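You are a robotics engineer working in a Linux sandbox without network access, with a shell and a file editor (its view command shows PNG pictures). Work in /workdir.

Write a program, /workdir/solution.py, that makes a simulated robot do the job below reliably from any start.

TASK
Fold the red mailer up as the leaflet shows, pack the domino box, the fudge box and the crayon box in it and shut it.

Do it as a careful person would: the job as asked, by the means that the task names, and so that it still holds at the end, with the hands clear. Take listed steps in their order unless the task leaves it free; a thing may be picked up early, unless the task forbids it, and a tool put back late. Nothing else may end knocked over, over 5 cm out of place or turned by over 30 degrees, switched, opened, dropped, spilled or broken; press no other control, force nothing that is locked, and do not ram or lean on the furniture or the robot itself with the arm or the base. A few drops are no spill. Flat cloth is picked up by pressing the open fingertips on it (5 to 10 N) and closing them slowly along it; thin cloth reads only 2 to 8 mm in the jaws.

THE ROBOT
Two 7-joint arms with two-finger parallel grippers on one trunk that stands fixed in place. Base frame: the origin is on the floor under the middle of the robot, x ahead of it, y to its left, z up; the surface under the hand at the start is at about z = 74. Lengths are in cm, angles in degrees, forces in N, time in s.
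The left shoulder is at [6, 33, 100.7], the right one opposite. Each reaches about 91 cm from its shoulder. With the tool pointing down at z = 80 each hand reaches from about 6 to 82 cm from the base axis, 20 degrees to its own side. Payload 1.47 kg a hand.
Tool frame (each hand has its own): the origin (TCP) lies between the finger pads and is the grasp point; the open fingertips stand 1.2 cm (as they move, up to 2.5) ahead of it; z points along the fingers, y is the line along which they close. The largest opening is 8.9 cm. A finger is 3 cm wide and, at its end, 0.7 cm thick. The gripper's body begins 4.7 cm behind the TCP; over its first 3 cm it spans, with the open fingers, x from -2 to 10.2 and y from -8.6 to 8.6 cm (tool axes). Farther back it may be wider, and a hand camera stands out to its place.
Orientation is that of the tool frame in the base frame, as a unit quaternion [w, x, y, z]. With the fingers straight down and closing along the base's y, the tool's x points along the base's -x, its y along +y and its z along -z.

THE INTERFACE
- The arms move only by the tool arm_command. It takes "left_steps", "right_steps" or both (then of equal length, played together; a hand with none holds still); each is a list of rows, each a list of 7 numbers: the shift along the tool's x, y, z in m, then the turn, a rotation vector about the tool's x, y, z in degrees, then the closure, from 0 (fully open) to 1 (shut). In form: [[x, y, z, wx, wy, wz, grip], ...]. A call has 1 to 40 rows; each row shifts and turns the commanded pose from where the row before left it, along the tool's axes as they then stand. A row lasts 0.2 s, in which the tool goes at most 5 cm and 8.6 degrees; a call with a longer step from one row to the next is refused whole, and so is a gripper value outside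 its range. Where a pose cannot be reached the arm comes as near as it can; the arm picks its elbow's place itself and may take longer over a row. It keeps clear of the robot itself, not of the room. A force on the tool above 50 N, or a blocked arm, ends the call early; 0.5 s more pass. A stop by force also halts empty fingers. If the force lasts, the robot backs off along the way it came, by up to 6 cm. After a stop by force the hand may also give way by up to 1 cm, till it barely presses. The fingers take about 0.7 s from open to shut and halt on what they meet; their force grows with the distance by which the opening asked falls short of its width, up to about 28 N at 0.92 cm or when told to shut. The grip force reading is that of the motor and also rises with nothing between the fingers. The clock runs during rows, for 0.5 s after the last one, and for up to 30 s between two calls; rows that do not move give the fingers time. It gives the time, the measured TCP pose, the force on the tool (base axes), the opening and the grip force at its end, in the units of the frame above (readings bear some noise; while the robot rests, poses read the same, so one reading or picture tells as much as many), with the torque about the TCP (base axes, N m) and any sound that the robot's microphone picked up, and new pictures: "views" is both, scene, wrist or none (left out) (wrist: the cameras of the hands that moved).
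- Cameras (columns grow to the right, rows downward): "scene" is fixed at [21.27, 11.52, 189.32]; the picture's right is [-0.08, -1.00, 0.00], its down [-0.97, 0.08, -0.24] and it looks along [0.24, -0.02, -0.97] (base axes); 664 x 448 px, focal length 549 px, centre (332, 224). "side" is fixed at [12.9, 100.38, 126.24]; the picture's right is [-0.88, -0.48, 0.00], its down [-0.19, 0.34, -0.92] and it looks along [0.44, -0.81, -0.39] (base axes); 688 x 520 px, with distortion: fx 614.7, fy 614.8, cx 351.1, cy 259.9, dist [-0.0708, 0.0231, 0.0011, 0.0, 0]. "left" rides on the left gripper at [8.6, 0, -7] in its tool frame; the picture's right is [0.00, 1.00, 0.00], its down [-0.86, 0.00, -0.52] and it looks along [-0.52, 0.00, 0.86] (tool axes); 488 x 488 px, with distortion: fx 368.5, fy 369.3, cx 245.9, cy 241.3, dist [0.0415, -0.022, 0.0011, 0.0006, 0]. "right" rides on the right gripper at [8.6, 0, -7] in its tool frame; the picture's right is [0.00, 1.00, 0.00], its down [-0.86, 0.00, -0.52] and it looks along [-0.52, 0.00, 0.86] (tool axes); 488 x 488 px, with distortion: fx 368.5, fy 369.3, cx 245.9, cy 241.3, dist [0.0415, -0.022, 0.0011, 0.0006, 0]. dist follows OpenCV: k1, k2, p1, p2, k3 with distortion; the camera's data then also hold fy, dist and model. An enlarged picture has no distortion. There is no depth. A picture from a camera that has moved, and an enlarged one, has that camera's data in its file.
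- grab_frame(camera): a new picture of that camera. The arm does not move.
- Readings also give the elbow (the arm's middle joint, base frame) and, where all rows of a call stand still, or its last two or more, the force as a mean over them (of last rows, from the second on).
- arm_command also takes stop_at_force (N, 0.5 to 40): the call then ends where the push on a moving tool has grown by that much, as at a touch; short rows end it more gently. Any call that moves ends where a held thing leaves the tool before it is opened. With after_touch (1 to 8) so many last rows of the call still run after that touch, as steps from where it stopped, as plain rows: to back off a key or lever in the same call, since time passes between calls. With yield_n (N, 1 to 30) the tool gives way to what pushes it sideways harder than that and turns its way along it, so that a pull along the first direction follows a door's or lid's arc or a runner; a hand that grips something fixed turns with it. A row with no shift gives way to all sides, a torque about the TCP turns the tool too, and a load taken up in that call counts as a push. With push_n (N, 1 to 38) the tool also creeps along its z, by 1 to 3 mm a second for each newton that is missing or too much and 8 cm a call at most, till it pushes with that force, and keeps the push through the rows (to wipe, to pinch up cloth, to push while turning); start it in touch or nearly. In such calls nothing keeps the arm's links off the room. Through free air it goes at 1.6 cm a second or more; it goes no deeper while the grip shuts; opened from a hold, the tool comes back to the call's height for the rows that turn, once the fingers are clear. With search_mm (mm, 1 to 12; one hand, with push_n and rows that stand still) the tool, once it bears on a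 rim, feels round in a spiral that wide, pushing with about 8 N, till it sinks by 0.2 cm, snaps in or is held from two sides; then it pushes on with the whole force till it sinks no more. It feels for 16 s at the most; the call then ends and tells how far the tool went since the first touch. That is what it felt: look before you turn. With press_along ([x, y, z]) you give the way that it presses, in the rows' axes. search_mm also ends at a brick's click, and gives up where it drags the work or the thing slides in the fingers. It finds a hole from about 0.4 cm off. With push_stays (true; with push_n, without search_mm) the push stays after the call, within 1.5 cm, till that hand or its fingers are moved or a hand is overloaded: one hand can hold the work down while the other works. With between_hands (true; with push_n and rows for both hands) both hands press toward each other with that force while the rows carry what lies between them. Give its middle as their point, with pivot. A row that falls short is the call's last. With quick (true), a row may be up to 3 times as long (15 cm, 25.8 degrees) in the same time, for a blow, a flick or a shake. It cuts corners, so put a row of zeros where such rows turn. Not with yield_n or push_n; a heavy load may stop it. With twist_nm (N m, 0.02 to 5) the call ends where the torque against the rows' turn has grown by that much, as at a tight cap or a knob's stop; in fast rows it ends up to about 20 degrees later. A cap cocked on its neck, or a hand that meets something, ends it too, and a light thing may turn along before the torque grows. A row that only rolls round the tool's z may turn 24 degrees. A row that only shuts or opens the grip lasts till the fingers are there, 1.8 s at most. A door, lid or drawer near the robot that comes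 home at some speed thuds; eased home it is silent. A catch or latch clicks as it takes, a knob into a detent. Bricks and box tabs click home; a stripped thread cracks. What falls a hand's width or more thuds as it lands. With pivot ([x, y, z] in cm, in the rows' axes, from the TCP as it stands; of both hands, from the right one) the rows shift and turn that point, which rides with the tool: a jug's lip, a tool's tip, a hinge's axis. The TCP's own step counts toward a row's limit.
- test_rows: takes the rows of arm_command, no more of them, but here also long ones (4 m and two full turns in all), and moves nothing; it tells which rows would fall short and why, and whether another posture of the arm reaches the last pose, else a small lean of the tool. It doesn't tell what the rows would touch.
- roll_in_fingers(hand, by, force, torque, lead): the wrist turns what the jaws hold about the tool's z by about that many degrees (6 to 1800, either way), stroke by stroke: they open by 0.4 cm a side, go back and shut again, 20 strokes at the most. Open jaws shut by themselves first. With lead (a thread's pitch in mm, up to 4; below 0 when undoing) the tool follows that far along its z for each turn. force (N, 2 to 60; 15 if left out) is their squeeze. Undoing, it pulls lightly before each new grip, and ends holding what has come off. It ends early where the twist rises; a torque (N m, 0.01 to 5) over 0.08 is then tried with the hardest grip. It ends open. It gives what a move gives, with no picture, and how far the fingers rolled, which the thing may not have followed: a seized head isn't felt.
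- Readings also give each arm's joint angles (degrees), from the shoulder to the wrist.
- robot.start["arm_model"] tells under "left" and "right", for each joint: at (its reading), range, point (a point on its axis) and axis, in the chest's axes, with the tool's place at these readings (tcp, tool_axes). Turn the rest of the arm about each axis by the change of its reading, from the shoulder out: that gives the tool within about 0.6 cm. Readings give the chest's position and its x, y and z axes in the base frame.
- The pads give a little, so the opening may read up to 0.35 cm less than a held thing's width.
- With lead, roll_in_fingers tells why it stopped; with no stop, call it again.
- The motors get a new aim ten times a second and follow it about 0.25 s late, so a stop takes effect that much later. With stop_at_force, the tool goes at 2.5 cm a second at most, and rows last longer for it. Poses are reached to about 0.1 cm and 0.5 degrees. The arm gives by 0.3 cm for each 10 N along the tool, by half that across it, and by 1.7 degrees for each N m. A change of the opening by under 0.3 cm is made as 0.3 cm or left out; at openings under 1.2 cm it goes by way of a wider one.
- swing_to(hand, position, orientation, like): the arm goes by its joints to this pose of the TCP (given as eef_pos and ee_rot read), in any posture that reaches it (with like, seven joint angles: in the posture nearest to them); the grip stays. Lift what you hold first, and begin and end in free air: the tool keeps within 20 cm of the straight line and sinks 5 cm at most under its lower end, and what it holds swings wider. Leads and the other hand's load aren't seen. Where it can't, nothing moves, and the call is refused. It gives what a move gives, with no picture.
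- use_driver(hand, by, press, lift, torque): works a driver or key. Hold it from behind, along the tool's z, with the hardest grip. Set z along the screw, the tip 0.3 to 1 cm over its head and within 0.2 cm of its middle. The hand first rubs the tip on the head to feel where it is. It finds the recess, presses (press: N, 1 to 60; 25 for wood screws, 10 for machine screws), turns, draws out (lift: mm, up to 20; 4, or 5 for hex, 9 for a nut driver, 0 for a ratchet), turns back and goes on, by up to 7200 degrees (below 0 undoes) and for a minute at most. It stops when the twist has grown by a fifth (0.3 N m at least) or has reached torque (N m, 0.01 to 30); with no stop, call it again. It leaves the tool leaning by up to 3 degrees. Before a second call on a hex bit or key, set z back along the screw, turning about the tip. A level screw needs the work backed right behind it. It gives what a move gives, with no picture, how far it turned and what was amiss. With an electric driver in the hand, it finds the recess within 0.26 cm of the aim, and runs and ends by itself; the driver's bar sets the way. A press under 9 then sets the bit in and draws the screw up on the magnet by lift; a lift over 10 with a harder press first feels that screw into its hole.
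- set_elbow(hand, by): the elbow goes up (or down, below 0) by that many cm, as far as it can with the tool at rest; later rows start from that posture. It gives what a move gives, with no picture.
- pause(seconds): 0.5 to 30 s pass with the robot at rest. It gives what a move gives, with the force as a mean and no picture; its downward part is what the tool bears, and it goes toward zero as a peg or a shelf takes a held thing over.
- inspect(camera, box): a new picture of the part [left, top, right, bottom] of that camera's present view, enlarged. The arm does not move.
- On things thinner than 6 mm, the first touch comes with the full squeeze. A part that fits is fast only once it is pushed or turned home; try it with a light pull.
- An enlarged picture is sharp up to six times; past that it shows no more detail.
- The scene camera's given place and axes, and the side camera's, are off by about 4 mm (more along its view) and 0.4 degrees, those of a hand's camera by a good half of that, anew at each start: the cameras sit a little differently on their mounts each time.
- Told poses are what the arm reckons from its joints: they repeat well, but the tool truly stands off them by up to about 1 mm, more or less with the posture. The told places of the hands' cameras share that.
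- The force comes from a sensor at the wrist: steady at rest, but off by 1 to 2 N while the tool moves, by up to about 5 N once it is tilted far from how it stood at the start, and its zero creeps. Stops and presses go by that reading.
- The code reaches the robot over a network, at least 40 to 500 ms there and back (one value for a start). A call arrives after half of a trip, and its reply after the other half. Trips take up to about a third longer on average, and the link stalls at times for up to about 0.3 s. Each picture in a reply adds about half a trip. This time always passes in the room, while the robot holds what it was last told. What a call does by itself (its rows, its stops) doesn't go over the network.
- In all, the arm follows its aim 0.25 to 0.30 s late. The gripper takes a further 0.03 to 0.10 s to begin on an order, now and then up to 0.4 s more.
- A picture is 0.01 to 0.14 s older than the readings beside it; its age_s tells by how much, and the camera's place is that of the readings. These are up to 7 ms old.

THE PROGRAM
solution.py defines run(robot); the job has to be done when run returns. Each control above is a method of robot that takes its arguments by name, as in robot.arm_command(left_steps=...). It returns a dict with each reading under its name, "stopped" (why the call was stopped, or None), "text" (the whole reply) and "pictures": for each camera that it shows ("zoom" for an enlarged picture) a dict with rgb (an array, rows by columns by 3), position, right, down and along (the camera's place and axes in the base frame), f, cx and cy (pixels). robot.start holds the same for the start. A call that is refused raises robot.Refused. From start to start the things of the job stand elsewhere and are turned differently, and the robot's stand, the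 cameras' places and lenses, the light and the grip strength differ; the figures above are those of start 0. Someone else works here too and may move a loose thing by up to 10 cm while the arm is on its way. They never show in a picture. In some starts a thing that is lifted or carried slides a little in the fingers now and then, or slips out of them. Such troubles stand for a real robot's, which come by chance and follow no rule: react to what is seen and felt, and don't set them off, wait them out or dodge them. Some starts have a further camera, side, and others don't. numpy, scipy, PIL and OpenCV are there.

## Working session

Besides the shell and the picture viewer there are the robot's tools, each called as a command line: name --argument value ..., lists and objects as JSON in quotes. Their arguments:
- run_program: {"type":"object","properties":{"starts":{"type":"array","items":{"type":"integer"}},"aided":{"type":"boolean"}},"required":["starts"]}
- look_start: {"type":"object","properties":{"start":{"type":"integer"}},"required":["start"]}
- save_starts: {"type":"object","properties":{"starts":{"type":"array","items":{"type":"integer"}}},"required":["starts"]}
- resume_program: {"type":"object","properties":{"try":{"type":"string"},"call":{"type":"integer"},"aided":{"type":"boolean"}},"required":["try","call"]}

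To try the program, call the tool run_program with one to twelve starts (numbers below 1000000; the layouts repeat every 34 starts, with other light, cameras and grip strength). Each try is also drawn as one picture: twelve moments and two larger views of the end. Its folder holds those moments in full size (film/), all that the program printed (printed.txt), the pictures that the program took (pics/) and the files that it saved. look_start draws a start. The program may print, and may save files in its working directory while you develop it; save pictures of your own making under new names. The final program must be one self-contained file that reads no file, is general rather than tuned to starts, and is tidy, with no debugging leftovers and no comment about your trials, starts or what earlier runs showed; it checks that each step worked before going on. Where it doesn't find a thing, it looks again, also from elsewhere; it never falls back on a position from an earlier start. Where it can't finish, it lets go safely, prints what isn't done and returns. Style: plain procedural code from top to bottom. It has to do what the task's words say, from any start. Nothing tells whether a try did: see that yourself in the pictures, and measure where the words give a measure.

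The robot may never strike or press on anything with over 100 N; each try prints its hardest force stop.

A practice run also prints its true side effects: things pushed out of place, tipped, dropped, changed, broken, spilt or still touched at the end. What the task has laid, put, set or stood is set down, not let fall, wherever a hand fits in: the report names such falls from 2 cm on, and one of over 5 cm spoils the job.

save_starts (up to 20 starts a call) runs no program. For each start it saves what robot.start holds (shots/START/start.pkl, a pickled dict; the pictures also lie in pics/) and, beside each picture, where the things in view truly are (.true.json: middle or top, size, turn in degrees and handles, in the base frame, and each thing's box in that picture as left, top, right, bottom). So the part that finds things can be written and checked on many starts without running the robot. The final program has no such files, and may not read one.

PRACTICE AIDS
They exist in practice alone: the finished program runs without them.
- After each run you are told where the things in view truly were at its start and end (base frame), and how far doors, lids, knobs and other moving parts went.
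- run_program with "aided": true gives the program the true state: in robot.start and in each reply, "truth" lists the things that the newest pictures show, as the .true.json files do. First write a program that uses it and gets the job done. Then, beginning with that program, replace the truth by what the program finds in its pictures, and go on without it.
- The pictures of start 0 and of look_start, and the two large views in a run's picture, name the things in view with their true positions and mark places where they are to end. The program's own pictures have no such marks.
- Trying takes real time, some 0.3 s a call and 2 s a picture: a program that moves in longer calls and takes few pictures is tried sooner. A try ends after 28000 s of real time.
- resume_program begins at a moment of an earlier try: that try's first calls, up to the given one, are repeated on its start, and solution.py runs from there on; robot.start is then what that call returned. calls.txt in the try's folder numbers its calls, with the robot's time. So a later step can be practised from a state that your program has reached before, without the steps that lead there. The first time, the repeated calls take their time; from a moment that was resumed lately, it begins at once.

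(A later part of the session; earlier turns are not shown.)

View /workdir/tmp/ov0.png

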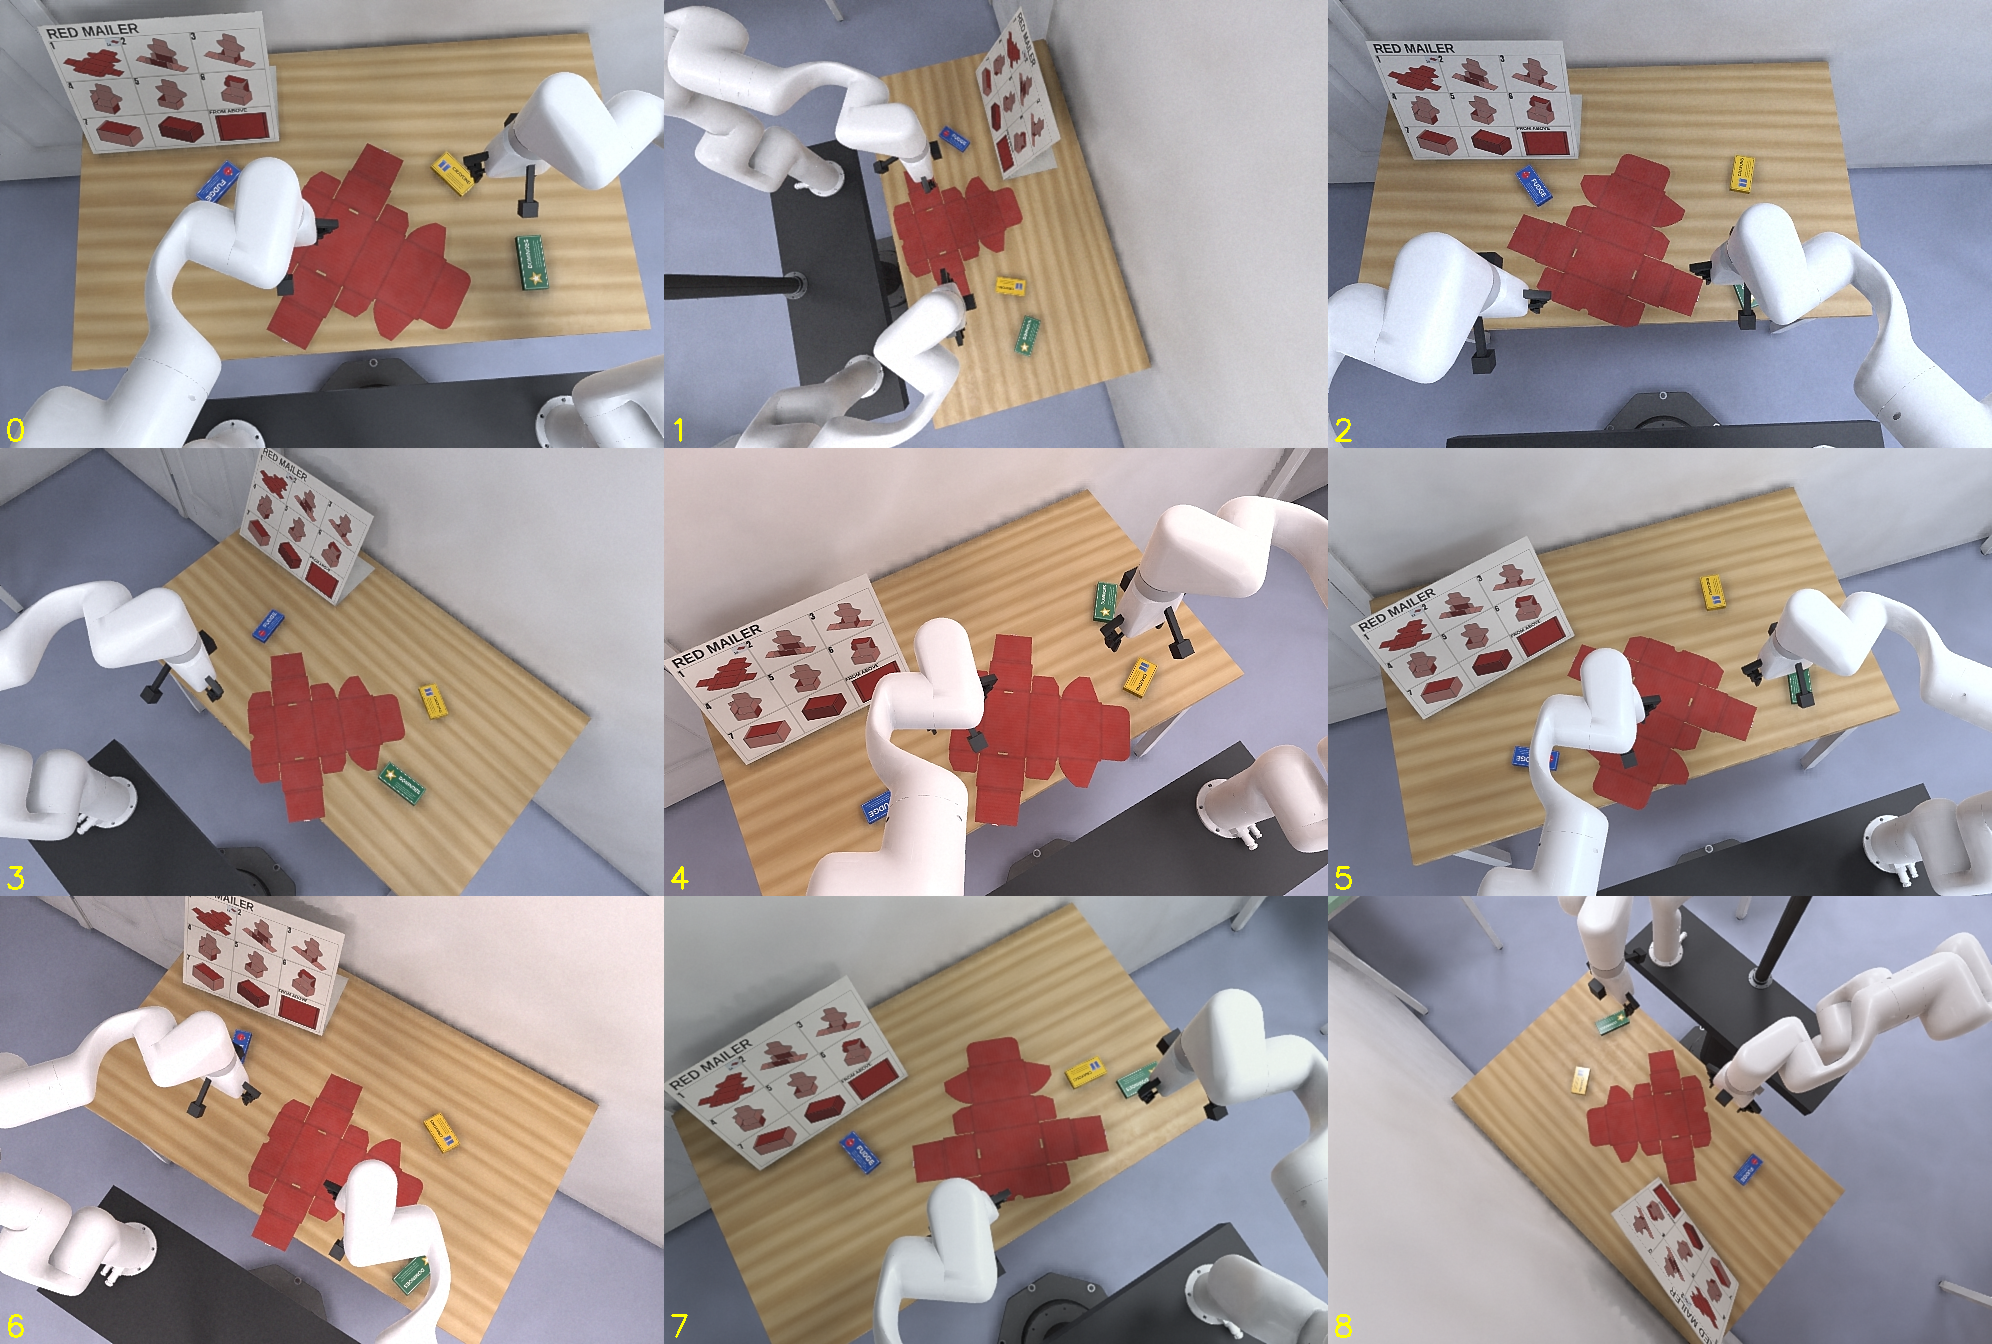

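View /workdir/tmp/ov2.png

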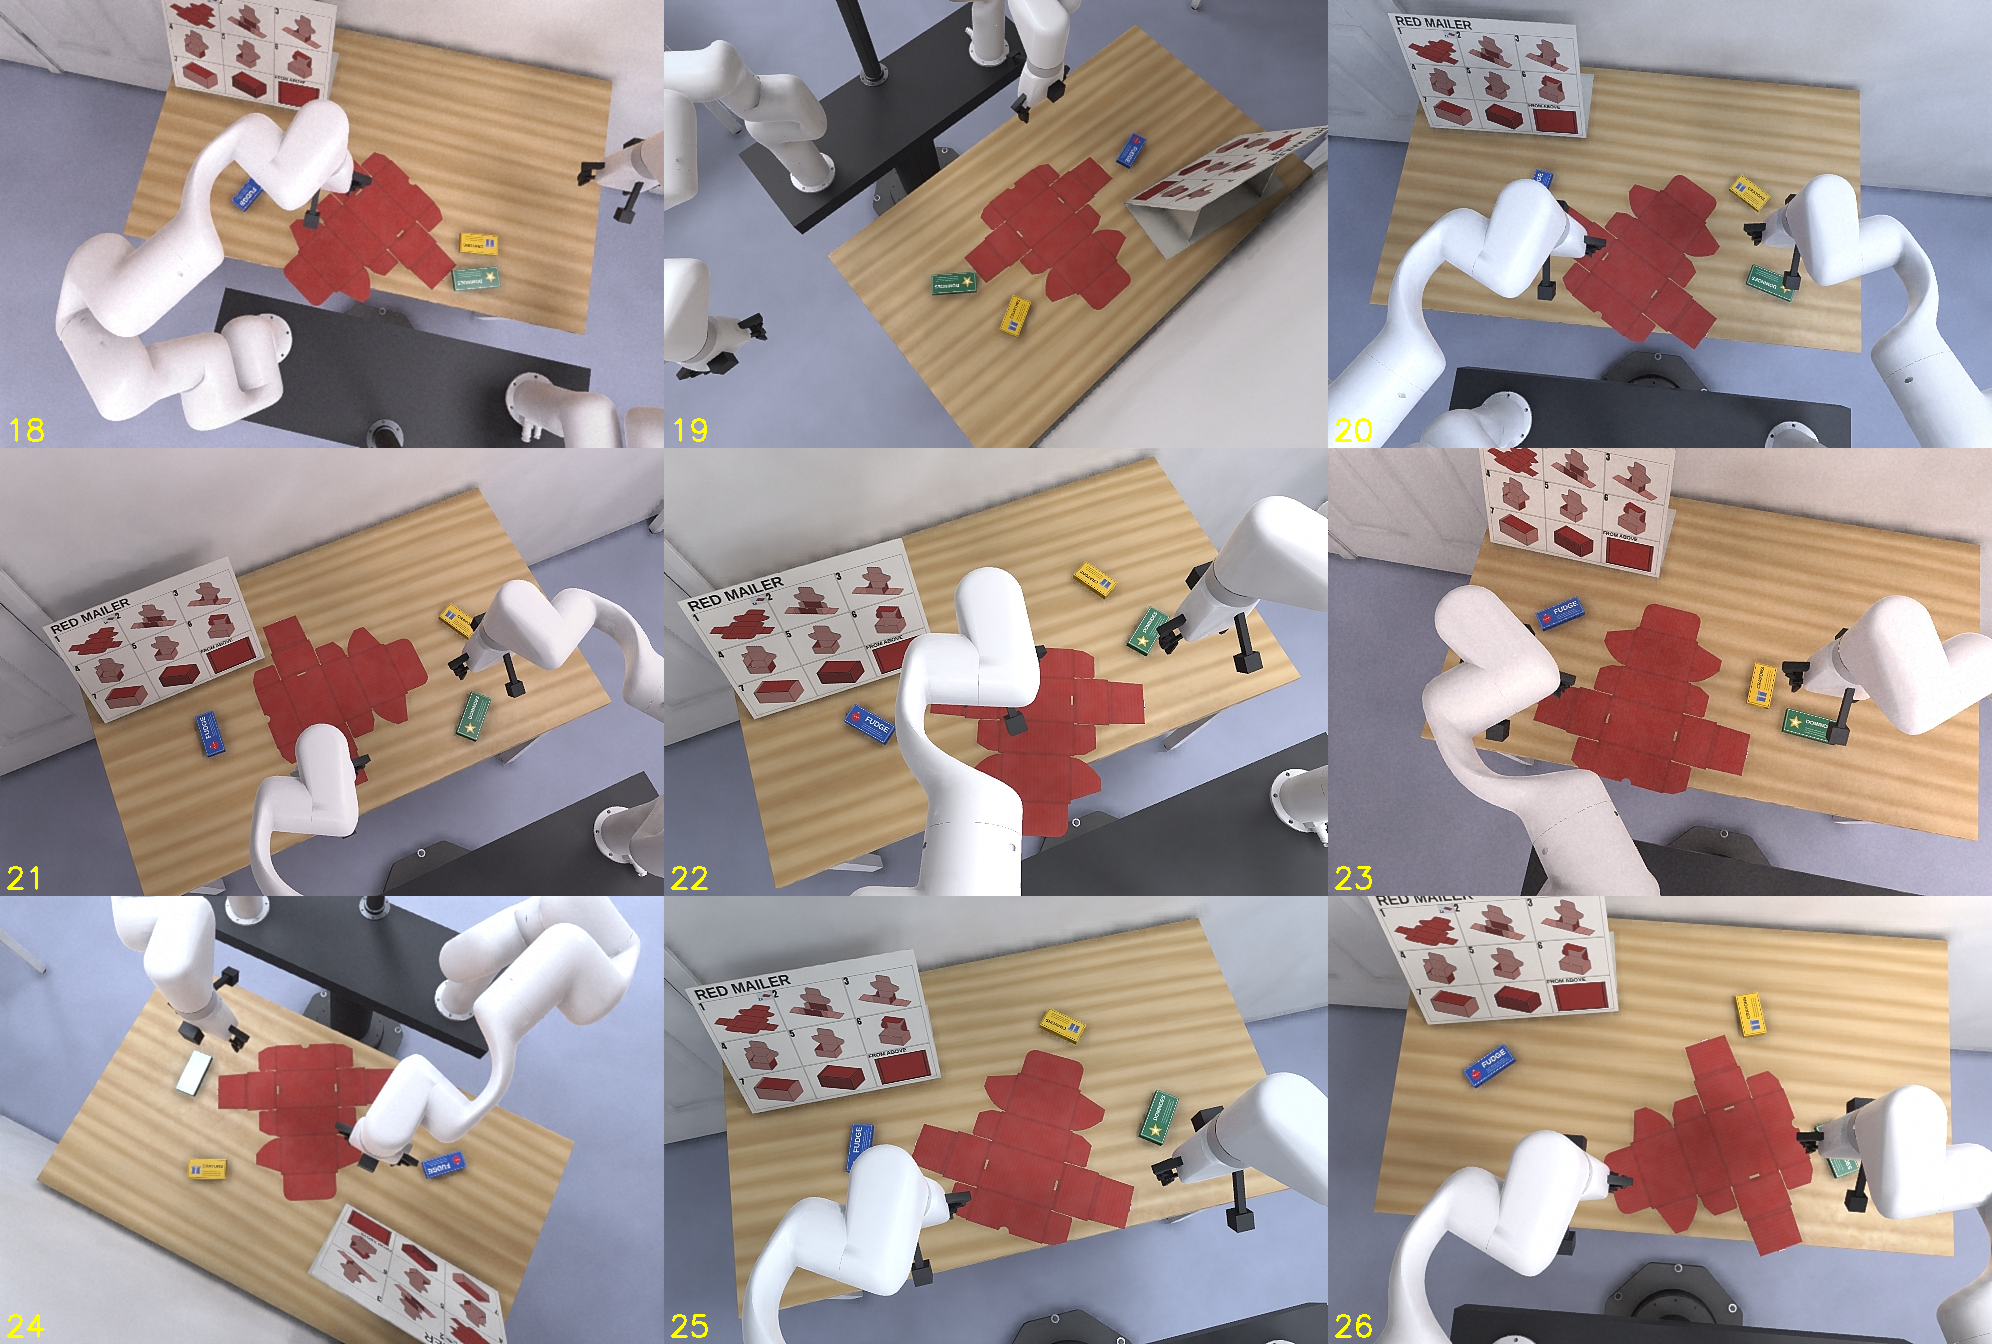

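```bash
cd /workdir; cat > solution.py <<'E'
import numpy as np, pickle
def run(robot):
    print([m for m in dir(robot) if not m.startswith('_')])
    r=robot.inspect(camera='scene',box=[30,0,290,165])
    for b in ([35,20,160,100],[140,20,275,100],[55,70,180,155],[150,65,285,150]):
        r=robot.inspect(camera='scene',box=b)
    print({k:(v if k!='rgb' else v.shape) for k,v in r['pictures']['zoom'].items()})
    r=robot.swing_to(hand='left',position=[30,45,105],orientation=[0,0,1,0])
    print(r['text'])
    r=robot.inspect(camera='scene',box=[250,130,490,360])
    print(r.get('truth'))
    pickle.dump(r,open('blank.pkl','wb'))
    r=robot.inspect(camera='side',box=[380,50,560,230])
    r=robot.grab_frame(camera='side')
E
```

```text
(no output)
```

run_program --starts '[0]' --aided true

```text
start 0: the program ran to its end; ended at 5 s after 9 calls; force stops 0; side effects: none; picture: runs/003_start0/film.png
truly, at the start (base frame, cm): red mailer middle [47.1, 9.5, 74.1], turned 149.0 degrees; domino box middle [39.5, -31.2, 74.8], turned 0.0 degrees; red mailer inside top [46.9, 9.2, 74.3], turned 149.0 degrees; fudge box middle [61.9, 34.7, 74.8], turned 137.0 degrees; crayon box middle [60.4, -17.2, 74.8], turned -141.0 degrees; red mailer right front ear middle [42.9, 22.3, 74.1], turned to -0.0 degrees (shut 90.0, open 0.0); red mailer left lid wing middle [46.5, -10.4, 74.1], turned to 0.0 degrees (shut 90.0, open 0.0); red mailer right outer wall middle [36.9, 15.8, 74.1], turned to -0.0 degrees (shut 90.0, open 0.0); red mailer right wall top middle [33.5, 17.9, 74.1], turned to 0.0 degrees (shut 90.0, open 0.0); red mailer front wall middle [51.7, 17.0, 74.1], turned to 0.0 degrees (shut 90.0, open 0.0); red mailer right inner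 wall middle [30.1, 19.9, 74.1], turned to 0.0 degrees (shut 90.0, open 0.0); red mailer left back ear middle [51.3, -3.2, 74.1], turned to 0.0 degrees (shut 90.0, open 0.0); red mailer right back ear middle [33.8, 7.5, 74.1], turned to 0.0 degrees (shut 90.0, open 0.0); red mailer back wall middle [42.5, 2.0, 74.1], turned to -0.0 degrees (shut 90.0, open 0.0); red mailer tuck flap middle [33.7, -12.4, 74.1], turned to -0.0 degrees (shut 90.0, open 0.0); red mailer lid middle [38.0, -5.4, 74.1], turned to -0.0 degrees (shut 90.0, open 0.0)
truly, at the end (base frame, cm): red mailer middle [47.1, 9.5, 74.1], turned 149.0 degrees; domino box middle [39.5, -31.2, 74.8], turned 0.0 degrees; red mailer inside top [46.9, 9.2, 74.3], turned 149.0 degrees; fudge box middle [61.9, 34.7, 74.8], turned 137.0 degrees; crayon box middle [60.4, -17.2, 74.8], turned -141.0 degrees; red mailer left lid wing middle [46.5, -10.4, 74.1], turned to 0.0 degrees (shut 90.0, open 0.0); red mailer left back ear middle [51.3, -3.2, 74.1], turned to 0.0 degrees (shut 90.0, open 0.0); red mailer tuck flap middle [33.7, -12.4, 74.1], turned to -0.0 degrees (shut 90.0, open 0.0); red mailer lid middle [38.0, -5.4, 74.1], turned to -0.0 degrees (shut 90.0, open 0.0); red mailer left inner wall middle [64.0, -0.9, 74.1], turned to 0.0 degrees (shut 90.0, open 0.0); red mailer left wall top middle [60.7, 1.2, 74.1], turned to 0.0 degrees (shut 90.0, open 0.0); red mailer left outer wall middle [57.3, 3.3, 74.1], turned to -0.0 degrees (shut 90.0, open 0.0); red mailer back wall middle [42.5, 2.0, 74.1], turned to -0.0 degrees (shut 90.0, open 0.0); red mailer right lid wing middle [29.6, -0.1, 74.1], turned to 0.0 degrees (shut 90.0, open 0.0); red mailer right inner wall middle [30.1, 19.9, 74.1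], turned to 0.0 degrees (shut 90.0, open 0.0); red mailer right front ear middle [42.9, 22.3, 74.1], turned to -0.0 degrees (shut 90.0, open 0.0)
truly, parts that move: red mailer right front ear turns from 90 (shut) to 0 (open) degrees: -0 at the start, -0 to -0 on the way, -0 at the end; red mailer left lid wing turns from 90 (shut) to 0 (open) degrees: 0 at the start, 0 to 0 on the way, 0 at the end; red mailer right outer wall turns from 90 (shut) to 0 (open) degrees: -0 at the start, -0 to -0 on the way, -0 at the end; red mailer right wall top turns from 90 (shut) to 0 (open) degrees: 0 at the start, 0 to 0 on the way, 0 at the end; red mailer front wall turns from 90 (shut) to 0 (open) degrees: 0 at the start, 0 to 0 on the way, 0 at the end; red mailer right inner wall turns from 90 (shut) to 0 (open) degrees: 0 at the start, 0 to 0 on the way, 0 at the end; red mailer left back ear turns from 90 (shut) to 0 (open) degrees: 0 at the start, 0 to 0 on the way, 0 at the end; red mailer right back ear turns from 90 (shut) to 0 (open) degrees: 0 at the start, 0 to 0 on the way, 0 at the end
, 'yaw': 149.0}, {'name': 'fudge box', 'centre': [61.9, 34.7, 74.8], 'size': [10.5, 4.4, 1.6], 'yaw': 137.0, 'tilt': 0, 'foot_top_z': [74.0, 75.6]}, {'name': 'crayon box', 'centre': [60.4, -17.2, 74.8], 'size': [9.5, 5.0, 1.6], 'yaw': -141.0, 'tilt': 0, 'foot_top_z': [74.0, 75.6]}, {'name': 'red mailer left lid wing', 'centre': [46.5, -10.4, 74.1], 'handles': [[48.5, -12.7, 74.1]], 'moves': 'turns', 'axis': [-0.52, -0.85, 0.0], 'pivot': [44.2, -9.0, 74.1], 'now': 0.0, 'shut_open': [90.0, 0.0]}, {'name': 'red mailer left back ear', 'centre': [51.3, -3.2, 74.1], 'handles': [[53.0, -3.8, 74.1]], 'moves': 'turns', 'axis': [-0.52, -0.85, 0.0], 'pivot': [49.3, -2.2, 74.1], 'now': 0.0,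 'shut_open': [90.0, 0.0]}, {'name': 'red mailer tuck flap', 'centre': [33.7, -12.4, 74.1], 'handles': [[32.4, -14.6, 74.1]], 'moves': 'turns', 'axis': [-0.85, 0.52, 0.0], 'pivot': [35.4, -9.6, 74.1], 'now': -0.0, 'shut_open': [90.0, 0.0]}, {'name': 'red mailer lid', 'centre': [38.0, -5.4, 74.1], 'moves': 'turns', 'axis': [-0.85, 0.52, 0.0], 'pivot': [40.6, -1.1, 74.1], 'now': -0.0, 'shut_open': [90.0, 0.0]}, {'name': 'red mailer left inner wall', 'centre': [64.0, -0.9, 74.1], 'handles': [[66.5, -2.3, 74.1]], 'moves': 'turns', 'axis': [-0.52, -0.85, 0.0], 'pivot': [61.0, 1.0, 74.1], 'now': 0.0, 'shut_open': [90.0, 0.0]}, {'name': 'red mailer left wall top', 'centre': [60.7, 1.2, 74.1], 'moves': 'turns', 'axis': [-0.52, -0.85, 0.0], 'pivot': [60.4, 1.4, 74.1], 'now': 0.0, 'shut_open': [90.0, 0.0]}, {'name': 'red mailer left outer wall', 'centre': [57.3, 3.3, 74.1], 'moves': 'turns', 'axis': [-0.52, -0.85, 0.0], 'pivot': [54.2, 5.2, 74.1], 'now': -0.0, 'shut_open': [90.0, 0.0]}, {'name': 'red mailer back wall', 'centre': [42.5, 2.0, 74.1], 'moves': 'turns', 'axis': [-0.85, 0.52, 0.0], 'pivot': [44.4, 5.1, 74.1], 'now': -0.0, 'shut_open': [90.0, 0.0]}, {'name': 'red mailer right lid wing', 'centre': [29.6, -0.1, 74.1], 'handles': [[26.7, 0.7, 74.1]], 'moves': 'turns', 'axis': [0.52, 0.85, 0.0], 'pivot': [31.9, -1.5, 74.1], 'now': 0.0, 'shut_open': [90.0, 0.0]}, {'name': 'red mailer right inner wall', 'centre': [30.1, 19.9, 74.1], 'handles': [[27.7, 21.4, 74.1]], 'moves': 'turns', 'axis': [0.52, 0.85, 0.0], 'pivot': [33.2, 18.0, 74.1], 'now': 0.0, 'shut_open': [90.0, 0.0]}, {'name': 'red mailer right front ear', 'centre': [42.9, 22.3, 74.1], 'handles': [[41.2, 22.8, 74.1]], 'moves': 'turns', 'axis': [0.52, 0.85, 0.0], 'pivot': [44.9, 21.3, 74.1], 'now': -0.0, 'shut_open': [90.0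, 0.0]}]
```

```bash
cd /workdir; ls -R runs/003_start0 | head -50; cat runs/003_start0/calls.txt; cut -c1-400 runs/003_start0/printed.txt | head -30; python3 -c "
import cv2,glob
for f in sorted(glob.glob('runs/003_start0/pics/*.png')+glob.glob('runs/003_start0/film/*')+['runs/003_start0/film.png']): print(f,cv2.imread(f).shape)"
```

```text
runs/003_start0:
blank.pkl
calls.txt
film
film.png
pics
printed.txt
solution.py

runs/003_start0/film:
00_0s.png
01_0s.png
02_0s.png
03_0s.png
04_0s.png
05_0s.png
06_5s.png
07_5s.png
08_5s.png
09_5s.png
10_5s.png
11_5s.png

runs/003_start0/pics:
000_left.json
000_left.png
000_right.json
000_right.png
000_scene.json
000_scene.png
000_side.json
000_side.png
001_zoom.json
001_zoom.png
002_zoom.json
002_zoom.png
003_zoom.json
003_zoom.png
004_zoom.json
004_zoom.png
005_zoom.json
005_zoom.png
007_zoom.json
007_zoom.png
008_zoom.json
008_zoom.png
009_side.json
009_side.png
1 0.2 s inspect
2 0.8 s inspect
3 1.1 s inspect
4 1.6 s inspect
5 1.9 s inspect
6 4.0 s swing_to
7 4.2 s inspect
8 4.6 s inspect
9 5.0 s grab_frame
['Refused', 'start']
{'position': array([ 21.27,  11.52, 189.32]), 'right': array([-0.0784, -0.9969,  0.    ]), 'down': array([-0.9668,  0.076 , -0.244 ]), 'along': array([ 0.2433, -0.0191, -0.9698]), 'f': 2702.4, 'cx': 895.2, 'cy': 797.0, 'age_s': 0.034, 'rgb': (448, 664, 3)}
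t: 4.0
left_eef_pos: [30.0, 45.05, 104.94]
left_ee_rot: [0.001, -0.003, 1.0, 0.001]
left_wrist_force: [-0.3, 0.2, 0.0]
left_moment: [-0.03, -0.05, 0.0]
left_finger_gap: 8.88
left_grasp_force: 0.0
left_joint angles: [44.3, -65.1, -39.0, 135.4, -35.7, 101.2, -162.2]
left_elbow: [-9.49, 52.68, 116.69]
right_eef_pos: [52.03, -19.95, 99.06]
right_ee_rot: [0.0, 0.0, 1.0, 0.0]
right_wrist_force: [0.4, -0.2, 0.0]
right_moment: [0.03, 0.05, 0.0]
right_finger_gap: 8.88
right_grasp_force: 0.0
right_joint angles: [-65.4, 29.2, 94.6, 110.5, -30.3, 74.4, -141.1]
right_elbow: [16.63, -43.48, 126.52]
chest position: [-0.0, 0.01, 100.7]
chest axes: [[1.0, 0.0001, 0.0], [-0.0001, 1.0, 0.0], [0.0, 0.0, 1.0]]
[{'name': 'red mailer', 'centre': [47.1, 9.5, 74.1], 'size': [16.6, 10.3, 0.3], 'yaw': 149.0, 'tilt': 0, 'foot_top_z': [74.0, 74.3]}, {'name': 'domino box', 'centre': [39.5, -31.2, 74.8], 'size': [11.5, 5.2, 1.6], 'yaw': 0.0, 'tilt': 0, 'foot_top_z': [74.0, 75.6]}, {'name': 'red mailer inside', 'top': [46.9, 9.2, 74.3], 'size': [12.2, 7.6], 'yaw': 149.0}, {'name': 'fudge box', 'centre': [61.9, 34.
runs/003_start0/film.png (1000, 1280, 3)
runs/003_start0/film/00_0s.png (400, 640, 3)
runs/003_start0/film/01_0s.png (400, 640, 3)
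runs/003_start0/film/02_0s.png (400, 640, 3)
runs/003_start0/film/03_0s.png (400, 640, 3)
runs/003_start0/film/04_0s.png (400, 640, 3)
runs/003_start0/film/05_0s.png (400, 640, 3)
runs/003_start0/film/06_5s.png (400, 640, 3)
runs/003_start0/film/07_5s.png (400, 640, 3)
runs/003_start0/film/08_5s.png (400, 640, 3)
runs/003_start0/film/09_5s.png (400, 640, 3)
runs/003_start0/film/10_5s.png (400, 640, 3)
runs/003_start0/film/11_5s.png (400, 640, 3)
runs/003_start0/pics/000_left.png (488, 488, 3)
runs/003_start0/pics/000_right.png (488, 488, 3)
runs/003_start0/pics/000_scene.png (448, 664, 3)
runs/003_start0/pics/000_side.png (520, 688, 3)
runs/003_start0/pics/001_zoom.png (448, 664, 3)
runs/003_start0/pics/002_zoom.png (448, 664, 3)
runs/003_start0/pics/003_zoom.png (448, 664, 3)
runs/003_start0/pics/004_zoom.png (448, 664, 3)
runs/003_start0/pics/005_zoom.png (448, 664, 3)
runs/003_start0/pics/007_zoom.png (448, 664, 3)
runs/003_start0/pics/008_zoom.png (516, 688, 3)
runs/003_start0/pics/009_side.png (520, 688, 3)
```

```bash
cd /workdir; cat > dev/mont.py <<'E'
import sys,cv2,numpy as np
def mont(files,out,cols=2,w=None):
    ims=[cv2.imread(f) for f in files]
    if w: ims=[cv2.resize(i,(w,int(i.shape[0]*w/i.shape[1])),interpolation=cv2.INTER_AREA) for i in ims]
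    H=max(i.shape[0] for i in ims);W=max(i.shape[1] for i in ims)
    rows=(len(ims)+cols-1)//cols
    M=np.zeros((rows*H,cols*W,3),np.uint8)
    for k,i in enumerate(ims):
        r,c=divmod(k,cols);M[r*H:r*H+i.shape[0],c*W:c*W+i.shape[1]]=i
        cv2.putText(M,files[k].split('/')[-1][:-4],(c*W+3,r*H+14),0,0.5,(0,0,0),3)
        cv2.putText(M,files[k].split('/')[-1][:-4],(c*W+3,r*H+14),0,0.5,(0,255,255),1)
    cv2.imwrite(out,M)
if __name__=='__main__':
    mont(sys.argv[3:],'tmp/m.png',int(sys.argv[1]),int(sys.argv[2]) or None)
E
python3 dev/mont.py 2 0 runs/003_start0/pics/00[2-8]_zoom.png
```

```text
(no output)
```

View /workdir/tmp/m.png

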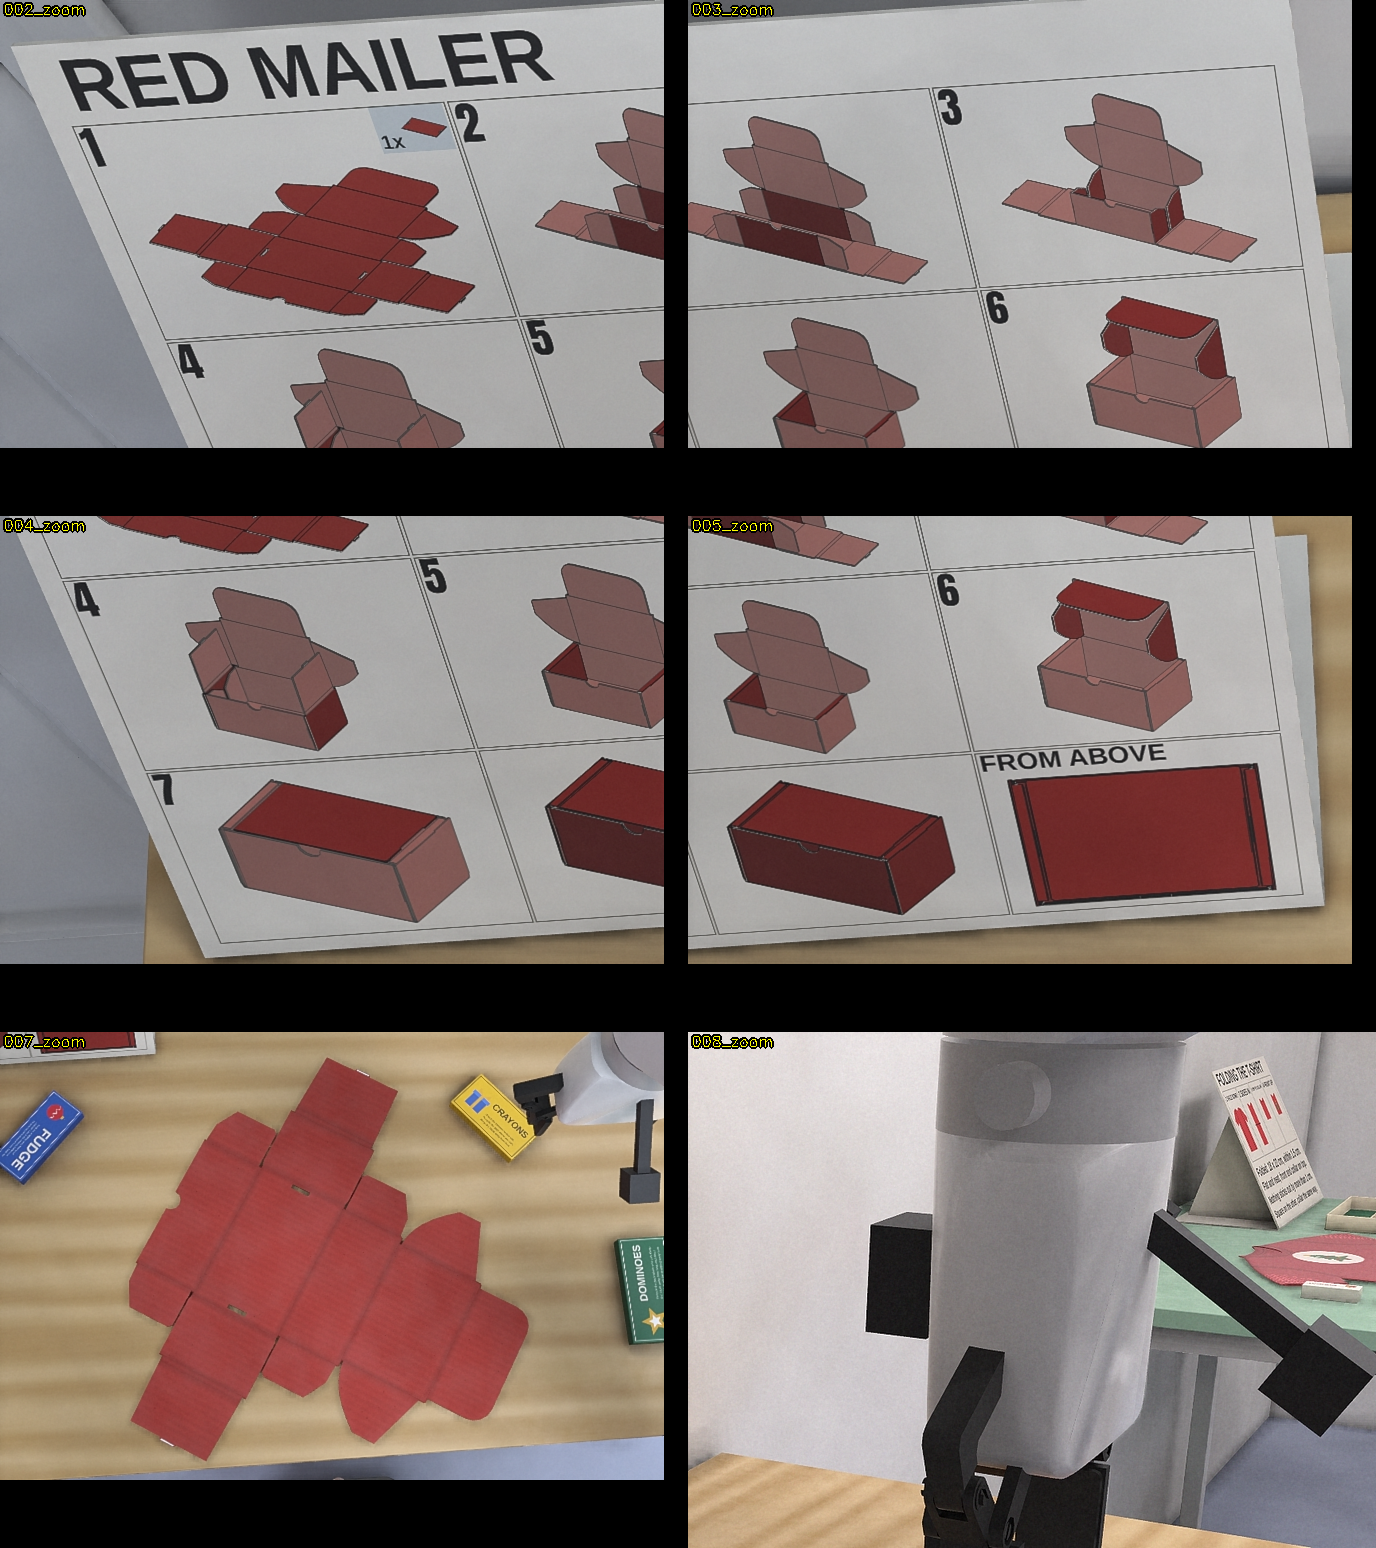

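```bash
cd /workdir; pip list 2>/dev/null | head -40; cat > dev/geo.py <<'E'
import json,glob,numpy as np,collections
D=collections.defaultdict(list)
for s in range(34):
    T={}
    for f in glob.glob(f'shots/{s}/pics/*.true.json'):
        for t in json.load(open(f))['things']: T[t['name']]=t
    m=T['red mailer'];c=np.array(m['centre']);a=np.radians(m['yaw'])
    if 'red mailer tuck flap' in T:
        d=np.array(T['red mailer tuck flap']['centre'])-c;a=np.arctan2(d[1],d[0])-np.pi/2
    R=np.array([[np.cos(a),-np.sin(a),0],[np.sin(a),np.cos(a),0],[0,0,1]])
    for n,t in T.items():
        if 'pivot' in t:
            D[n].append(np.r_[(np.array(t['pivot'])-c)@R,(np.array(t['centre'])-c)@R,(np.array(t.get('handles',[c])[0])-c)@R,t['now']])
        elif 'top' in t: D[n].append((np.array(t['top'])-c)@R)
        elif 'box' not in n and n!='red mailer': print(n)
np.set_printoptions(precision=2,suppress=True,linewidth=200)
for n in sorted(D): print(n,len(D[n]),np.mean(D[n],0))
E
python3 dev/geo.py
```

```text
red mailer back wall 29 [0.02 5.16 0.   0.01 8.83 0.   0.   0.   0.   0.  ]
red mailer front wall 25 [-0.   -5.15  0.    0.01 -8.75  0.    0.    0.    0.    0.  ]
red mailer inside 34 [0.   0.41 0.2 ]
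red mailer left back ear 25 [ -8.     8.87   0.   -10.27   8.65   0.   -11.95   8.27   0.     0.  ]
red mailer left front ear 26 [ -7.98  -8.87   0.   -10.27  -8.64   0.   -11.93  -8.28   0.     0.  ]
red mailer left inner wall 23 [-16.3   -0.     0.   -19.87   0.02   0.   -22.71   0.01   0.     0.  ]
red mailer left lid wing 15 [ -7.2   17.29   0.    -9.88  17.35   0.   -12.8   18.24   0.     0.  ]
red mailer left outer wall 30 [ -8.32   0.01   0.   -12.     0.01   0.     0.     0.     0.     0.  ]
red mailer left wall top 28 [-15.62  -0.     0.   -15.98   0.01   0.     0.     0.     0.     0.  ]
red mailer lid 14 [ 0.01 12.47  0.   -0.01 17.47  0.    0.    0.    0.    0.  ]
red mailer right back ear 24 [ 7.99  8.88  0.   10.28  8.64  0.   11.94  8.27  0.    0.  ]
red mailer right front ear 26 [ 7.98 -8.9   0.   10.26 -8.66  0.   11.94 -8.3   0.    0.  ]
red mailer right inner wall 26 [16.31 -0.    0.   19.87 -0.    0.   22.72 -0.01  0.    0.  ]
red mailer right lid wing 13 [ 7.19 17.28  0.    9.88 17.35  0.   12.81 18.24  0.    0.  ]
red mailer right outer wall 30 [ 8.32  0.    0.   12.    0.    0.    0.    0.    0.    0.  ]
red mailer right wall top 28 [15.62 -0.01  0.   15.98  0.    0.    0.    0.    0.    0.  ]
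red mailer tuck flap 12 [ 0.01 22.42  0.    0.   25.71  0.   -0.01 28.23  0.    0.  ]
```

```bash
cd /workdir; cat > dev/lib0.py <<'E'
import numpy as np, cv2, pickle
from scipy.spatial.transform import Rotation as Rot
np.set_printoptions(precision=2,suppress=True,linewidth=200)
S={}
HANDS=('left','right')
def unit(v):
    v=np.array(v,float); return v/np.linalg.norm(v)
def rot(axis,deg): return Rot.from_rotvec(unit(axis)*np.radians(deg)).as_matrix()
def q2R(q): return Rot.from_quat([q[1],q[2],q[3],q[0]]).as_matrix()
def R2q(R):
    q=Rot.from_matrix(R).as_quat(); return [float(q[3]),float(q[0]),float(q[1]),float(q[2])]
def frame(z,x):
    z=unit(z); x=np.array(x,float); x=unit(x-z*(x@z)); return np.c_[x,np.cross(z,x),z]
DOWN=frame([0,0,-1],[-1,0,0])
def init(robot):
    S['robot']=robot; S['r']=robot.start; S['n']=0
    S['grip']={h:float(np.clip(1-robot.start[h+'_finger_gap']/8.88,0,1)) for h in HANDS}
    for h in HANDS:
        if S['grip'][h]>0.93: S['grip'][h]=1.0
def pose(h):
    return np.array(S['r'][h+'_eef_pos'],float),q2R(S['r'][h+'_ee_rot'])
def call(name,**kw):
    r=getattr(S['robot'],name)(**kw); S['n']+=1
    if 'left_eef_pos' in r: S['r']=r
    return r
def st(tag=''):
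    r=S['r']
    print(S['n'],tag,'t',r['t'],r['stopped'] or '',*['| %s %s F%s g%.2f'%(h[0],r[h+'_eef_pos'],r[h+'_wrist_force'],r[h+'_finger_gap']) for h in HANDS])
def swing(h,p,R,**kw): return call('swing_to',hand=h,position=[float(v) for v in p],orientation=R2q(R),**kw)
E
cat > dev/e1.py <<'E'
def run(robot):
    init(robot)
    swing('left',[30,50,105],DOWN); swing('right',[30,-45,105],DOWN)
    m=[t for t in robot.start['truth'] if t['name']=='red mailer'][0]
    cam=robot.start['pictures']['scene']
    Rm=rot([0,0,1],m['yaw'])
    for q in ([0,8],[-14,0],[14,0],[0,22],[0,-6],[9,8],[9,-8],[19,0],[9,18]):
        d=np.array(m['centre'])+Rm@np.r_[q,0]-cam['position']
        u=cam['cx']+cam['f']*(d@cam['right'])/(d@cam['along']);v=cam['cy']+cam['f']*(d@cam['down'])/(d@cam['along'])
        w=cam['f']/(d@cam['along'])*(29 if q==[0,8] else 14 if q[0] in(0,14,-14) else 8)
        r=call('inspect',camera='scene',box=[int(u-w),int(v-w),int(u+w),int(v+w)])
    print(r.keys(), r['text'])
    # gripper seen from the other hand
    swing('right',[45,-10,95],frame([0,0,-1],[0,-1,0]))
    swing('left',[45,18,92],frame([0,-0.856,0.519],[0,0,1])@rot([0,1,0],-31.2))
    print(S['r']['text'])
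    for g in (0,0.5,1):
        r=call('arm_command',right_steps=[[0,0,0,0,0,0,g]],left_steps=[[0]*7],views='wrist'); st()
    print(r['text'])
    call('inspect',camera='left',box=[150,60,340,250])
    swing('right',[45,-10,95],frame([0,0,-1],[-1,0,0]))
    call('grab_frame',camera='left')
    for g in (0.9,0.8,0.6,0.4,0.2):
        r=call('arm_command',right_steps=[[0,0,0,0,0,0,g]]); st(g)
E
cat dev/lib0.py dev/e1.py > solution.py
```

```text
(no output)
```

run_program --starts '[30]' --aided true

```text
start 30: the program ran to its end; ended at 28 s after 24 calls; force stops 0; side effects: none; picture: runs/004_start30/film.png
truly, at the start (base frame, cm): red mailer middle [50.0, 9.2, 74.1], turned -76.0 degrees; domino box middle [45.7, -30.0, 74.8], turned 128.0 degrees; red mailer inside top [50.4, 9.3, 74.3], turned -76.0 degrees; fudge box middle [57.9, 43.7, 74.8], turned -127.0 degrees; crayon box middle [69.4, -9.2, 74.8], turned 143.0 degrees; red mailer left wall top middle [46.1, 24.7, 74.1], turned to 0.0 degrees (shut 90.0, open 0.0); red mailer left inner wall middle [45.2, 28.5, 74.1], turned to 0.0 degrees (shut 90.0, open 0.0); red mailer left outer wall middle [47.1, 20.9, 74.1], turned to -0.0 degrees (shut 90.0, open 0.0); red mailer left back ear middle [55.9, 21.3, 74.1], turned to 0.0 degrees (shut 90.0, open 0.0); red mailer left front ear middle [39.1, 17.1, 74.1], turned to -0.0 degrees (shut 90.0, open 0.0); red mailer right inner wall middle [54.9, -10.0, 74.1], turned to 0.0 degrees (shut 90.0, open 0.0); red mailer right wall top middle [53.9, -6.3, 74.1], turned to 0.0 degrees (shut 90.0, open 0.0); red mailer right front ear middle [44.2, -2.8, 74.1], turned to -0.0 degrees (shut 90.0, open 0.0); red mailer right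 outer wall middle [53.0, -2.4, 74.1], turned to -0.0 degrees (shut 90.0, open 0.0); red mailer left lid wing middle [64.4, 23.1, 74.1], turned to 0.0 degrees (shut 90.0, open 0.0); red mailer back wall middle [58.6, 11.4, 74.1], turned to -0.0 degrees (shut 90.0, open 0.0)
truly, at the end (base frame, cm): red mailer middle [50.0, 9.2, 74.1], turned -76.0 degrees; domino box middle [45.7, -30.0, 74.8], turned 128.0 degrees; red mailer inside top [50.4, 9.3, 74.3], turned -76.0 degrees; fudge box middle [57.9, 43.7, 74.8], turned -127.0 degrees; crayon box middle [69.4, -9.2, 74.8], turned 143.0 degrees; red mailer left outer wall middle [47.1, 20.9, 74.1], turned to -0.0 degrees (shut 90.0, open 0.0); red mailer left front ear middle [39.1, 17.1, 74.1], turned to -0.0 degrees (shut 90.0, open 0.0); red mailer left wall top middle [46.1, 24.7, 74.1], turned to 0.0 degrees (shut 90.0, open 0.0); red mailer left inner wall middle [45.2, 28.5, 74.1], turned to 0.0 degrees (shut 90.0, open 0.0); red mailer left back ear middle [55.9, 21.3, 74.1], turned to 0.0 degrees (shut 90.0, open 0.0); red mailer front wall middle [41.5, 7.1, 74.1], turned to 0.0 degrees (shut 90.0, open 0.0); red mailer right front ear middle [44.2, -2.8, 74.1], turned to -0.0 degrees (shut 90.0, open 0.0); red mailer right wall top middle [53.9, -6.3, 74.1], turned to 0.0 degrees (shut 90.0, open 0.0); red mailer right inner wall middle [54.9, -10.0, 74.1], turned to 0.0 degrees (shut 90.0, open 0.0); red mailer back wall middle [58.6, 11.4, 74.1], turned to -0.0 degrees (shut 90.0, open 0.0); red mailer right outer wall middle [53.0, -2.4, 74.1], turned to -0.0 degrees (shut 90.0, open 0.0)
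truly, parts that move: red mailer left wall top turns from 90 (shut) to 0 (open) degrees: 0 at the start, 0 to 0 on the way, 0 at the end; red mailer left inner wall turns from 90 (shut) to 0 (open) degrees: 0 at the start, 0 to 0 on the way, 0 at the end; red mailer left outer wall turns from 90 (shut) to 0 (open) degrees: -0 at the start, -0 to -0 on the way, -0 at the end; red mailer left back ear turns from 90 (shut) to 0 (open) degrees: 0 at the start, 0 to 0 on the way, 0 at the end; red mailer left front ear turns from 90 (shut) to 0 (open) degrees: -0 at the start, -0 to -0 on the way, -0 at the end; red mailer right inner wall turns from 90 (shut) to 0 (open) degrees: 0 at the start, 0 to 0 on the way, 0 at the end; red mailer right wall top turns from 90 (shut) to 0 (open) degrees: 0 at the start, 0 to 0 on the way, 0 at the end; red mailer right front ear turns from 90 (shut) to 0 (open) degrees: -0 at the start, -0 to -0 on the way, -0 at the end
left_eef_pos: [45.04, 17.94, 92.02]
left_ee_rot: [-0.5, -0.5, 0.5, -0.5]
left_wrist_force: [-1.5, 1.9, 0.4]
left_moment: [0.07, -0.02, 0.23]
left_finger_gap: 8.87
left_grasp_force: 0.1
left_joint angles: [93.9, -62.4, -105.3, 138.6, 36.4, 51.4, -129.9]
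left_elbow: [12.91, 59.21, 113.11]
right_eef_pos: [44.96, -10.03, 94.98]
right_ee_rot: [-0.001, 0.709, -0.705, 0.003]
right_wrist_force: [-0.3, 0.0, 0.2]
right_moment: [0.0, -0.04, 0.0]
right_finger_gap: 8.87
right_grasp_force: 0.1
right_joint angles: [26.3, -2.3, 4.3, 122.5, -0.1, 59.6, 120.4]
right_elbow: [9.5, -30.9, 130.2]
chest position: [-0.01, 0.01, 100.7]
chest axes: [[1.0, -0.0001, 0.0001], [0.0001, 1.0, 0.0], [-0.0001, 0.0, 1.0]]
14  t 14.1  | l [45.05, 17.97, 92.04] F[-1.4, 2.0, 0.3] g8.87 | r [44.96, -10.03, 94.97] F[-0.3, 0.0, 0.1] g8.87
15  t 15.3  | l [45.05, 17.97, 92.04] F[-1.4, 2.2, 0.4] g8.87 | r [44.97, -10.03, 94.98] F[-0.3, 0.2, 0.1] g4.48
16  t 16.5  | l [45.05, 17.97, 92.04] F[-1.4, 2.0, 0.4] g8.87 | r [44.97, -10.03, 94.97] F[-0.3, 0.1, 0.1] g0.00
t: 16.5
left_eef_pos: [45.05, 17.97, 92.04]
left_ee_rot: [0.5, 0.5, -0.5, 0.5]
left_wrist_force: [-1.4, 2.0, 0.4]
left_mean force: [-1.36, 2.05, 0.41]
left_moment: [0.06, -0.02, 0.22]
left_finger_gap: 8.87
left_grasp_force: 0.1
left_joint angles: [93.7, -62.3, -105.1, 138.7, 36.4, 51.3, -130.0]
left_elbow: [12.8, 59.2, 113.11]
right_eef_pos: [44.97, -10.03, 94.97]
right_ee_rot: [-0.001, 0.708, -0.706, 0.003]
right_wrist_force: [-0.3, 0.1, 0.1]
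right_mean force: [-0.33, 0.09, 0.1]
right_moment: [-0.01, -0.04, 0.0]
right_finger_gap: 0.0
right_grasp_force: 18.7
right_joint angles: [26.3, -2.3, 4.3, 122.5, -0.1, 59.6, 120.4]
right_elbow: [9.5, -30.82, 130.2]
left joints allow a turn about the tool's z of: [100.0, -320.0]
right joints allow a turn about the tool's z of: [50.0, -290.0]
chest position: [-0.01, 0.01, 100.7]
chest axes: [[1.0, 0.0, 0.0], [0.0, 1.0, 0.0], [0.0, 0.0, 1.0]]
20 0.9 t 23.7  | l [45.05, 17.97, 92.04] F[-1.3, 2.0, 0.5] g8.87 | r [45.02, -10.0, 95.04] F[0.1, 0.0, -0.1] g1.01
21 0.8 t 24.7  | l [45.05, 17.97, 92.04] F[-1.2, 2.0, 0.5] g8.87 | r [45.01, -10.0, 95.04] F[0.0, 0.0, 0.0] g1.81
22 0.6 t 25.7  | l [45.05, 17.97, 92.04] F[-1.4, 2.0, 0.5] g8.87 | r [45.01, -10.0, 95.04] F[0.0, -0.1, 0.0] g3.59
23 0.4 t 27.1  | l [45.05, 17.97, 92.04] F[-1.2, 2.2, 0.4] g8.87 | r [45.01, -10.0, 95.04] F[0.1, 0.0, 0.0] g5.28
24 0.2 t 28.0  | l [45.05, 17.97, 92.04] F[-1.2, 2.1, 0.4] g8.87 | r [45.01, -10.0, 95.04] F[0.1, 0.0, 0.0] g7.09
```

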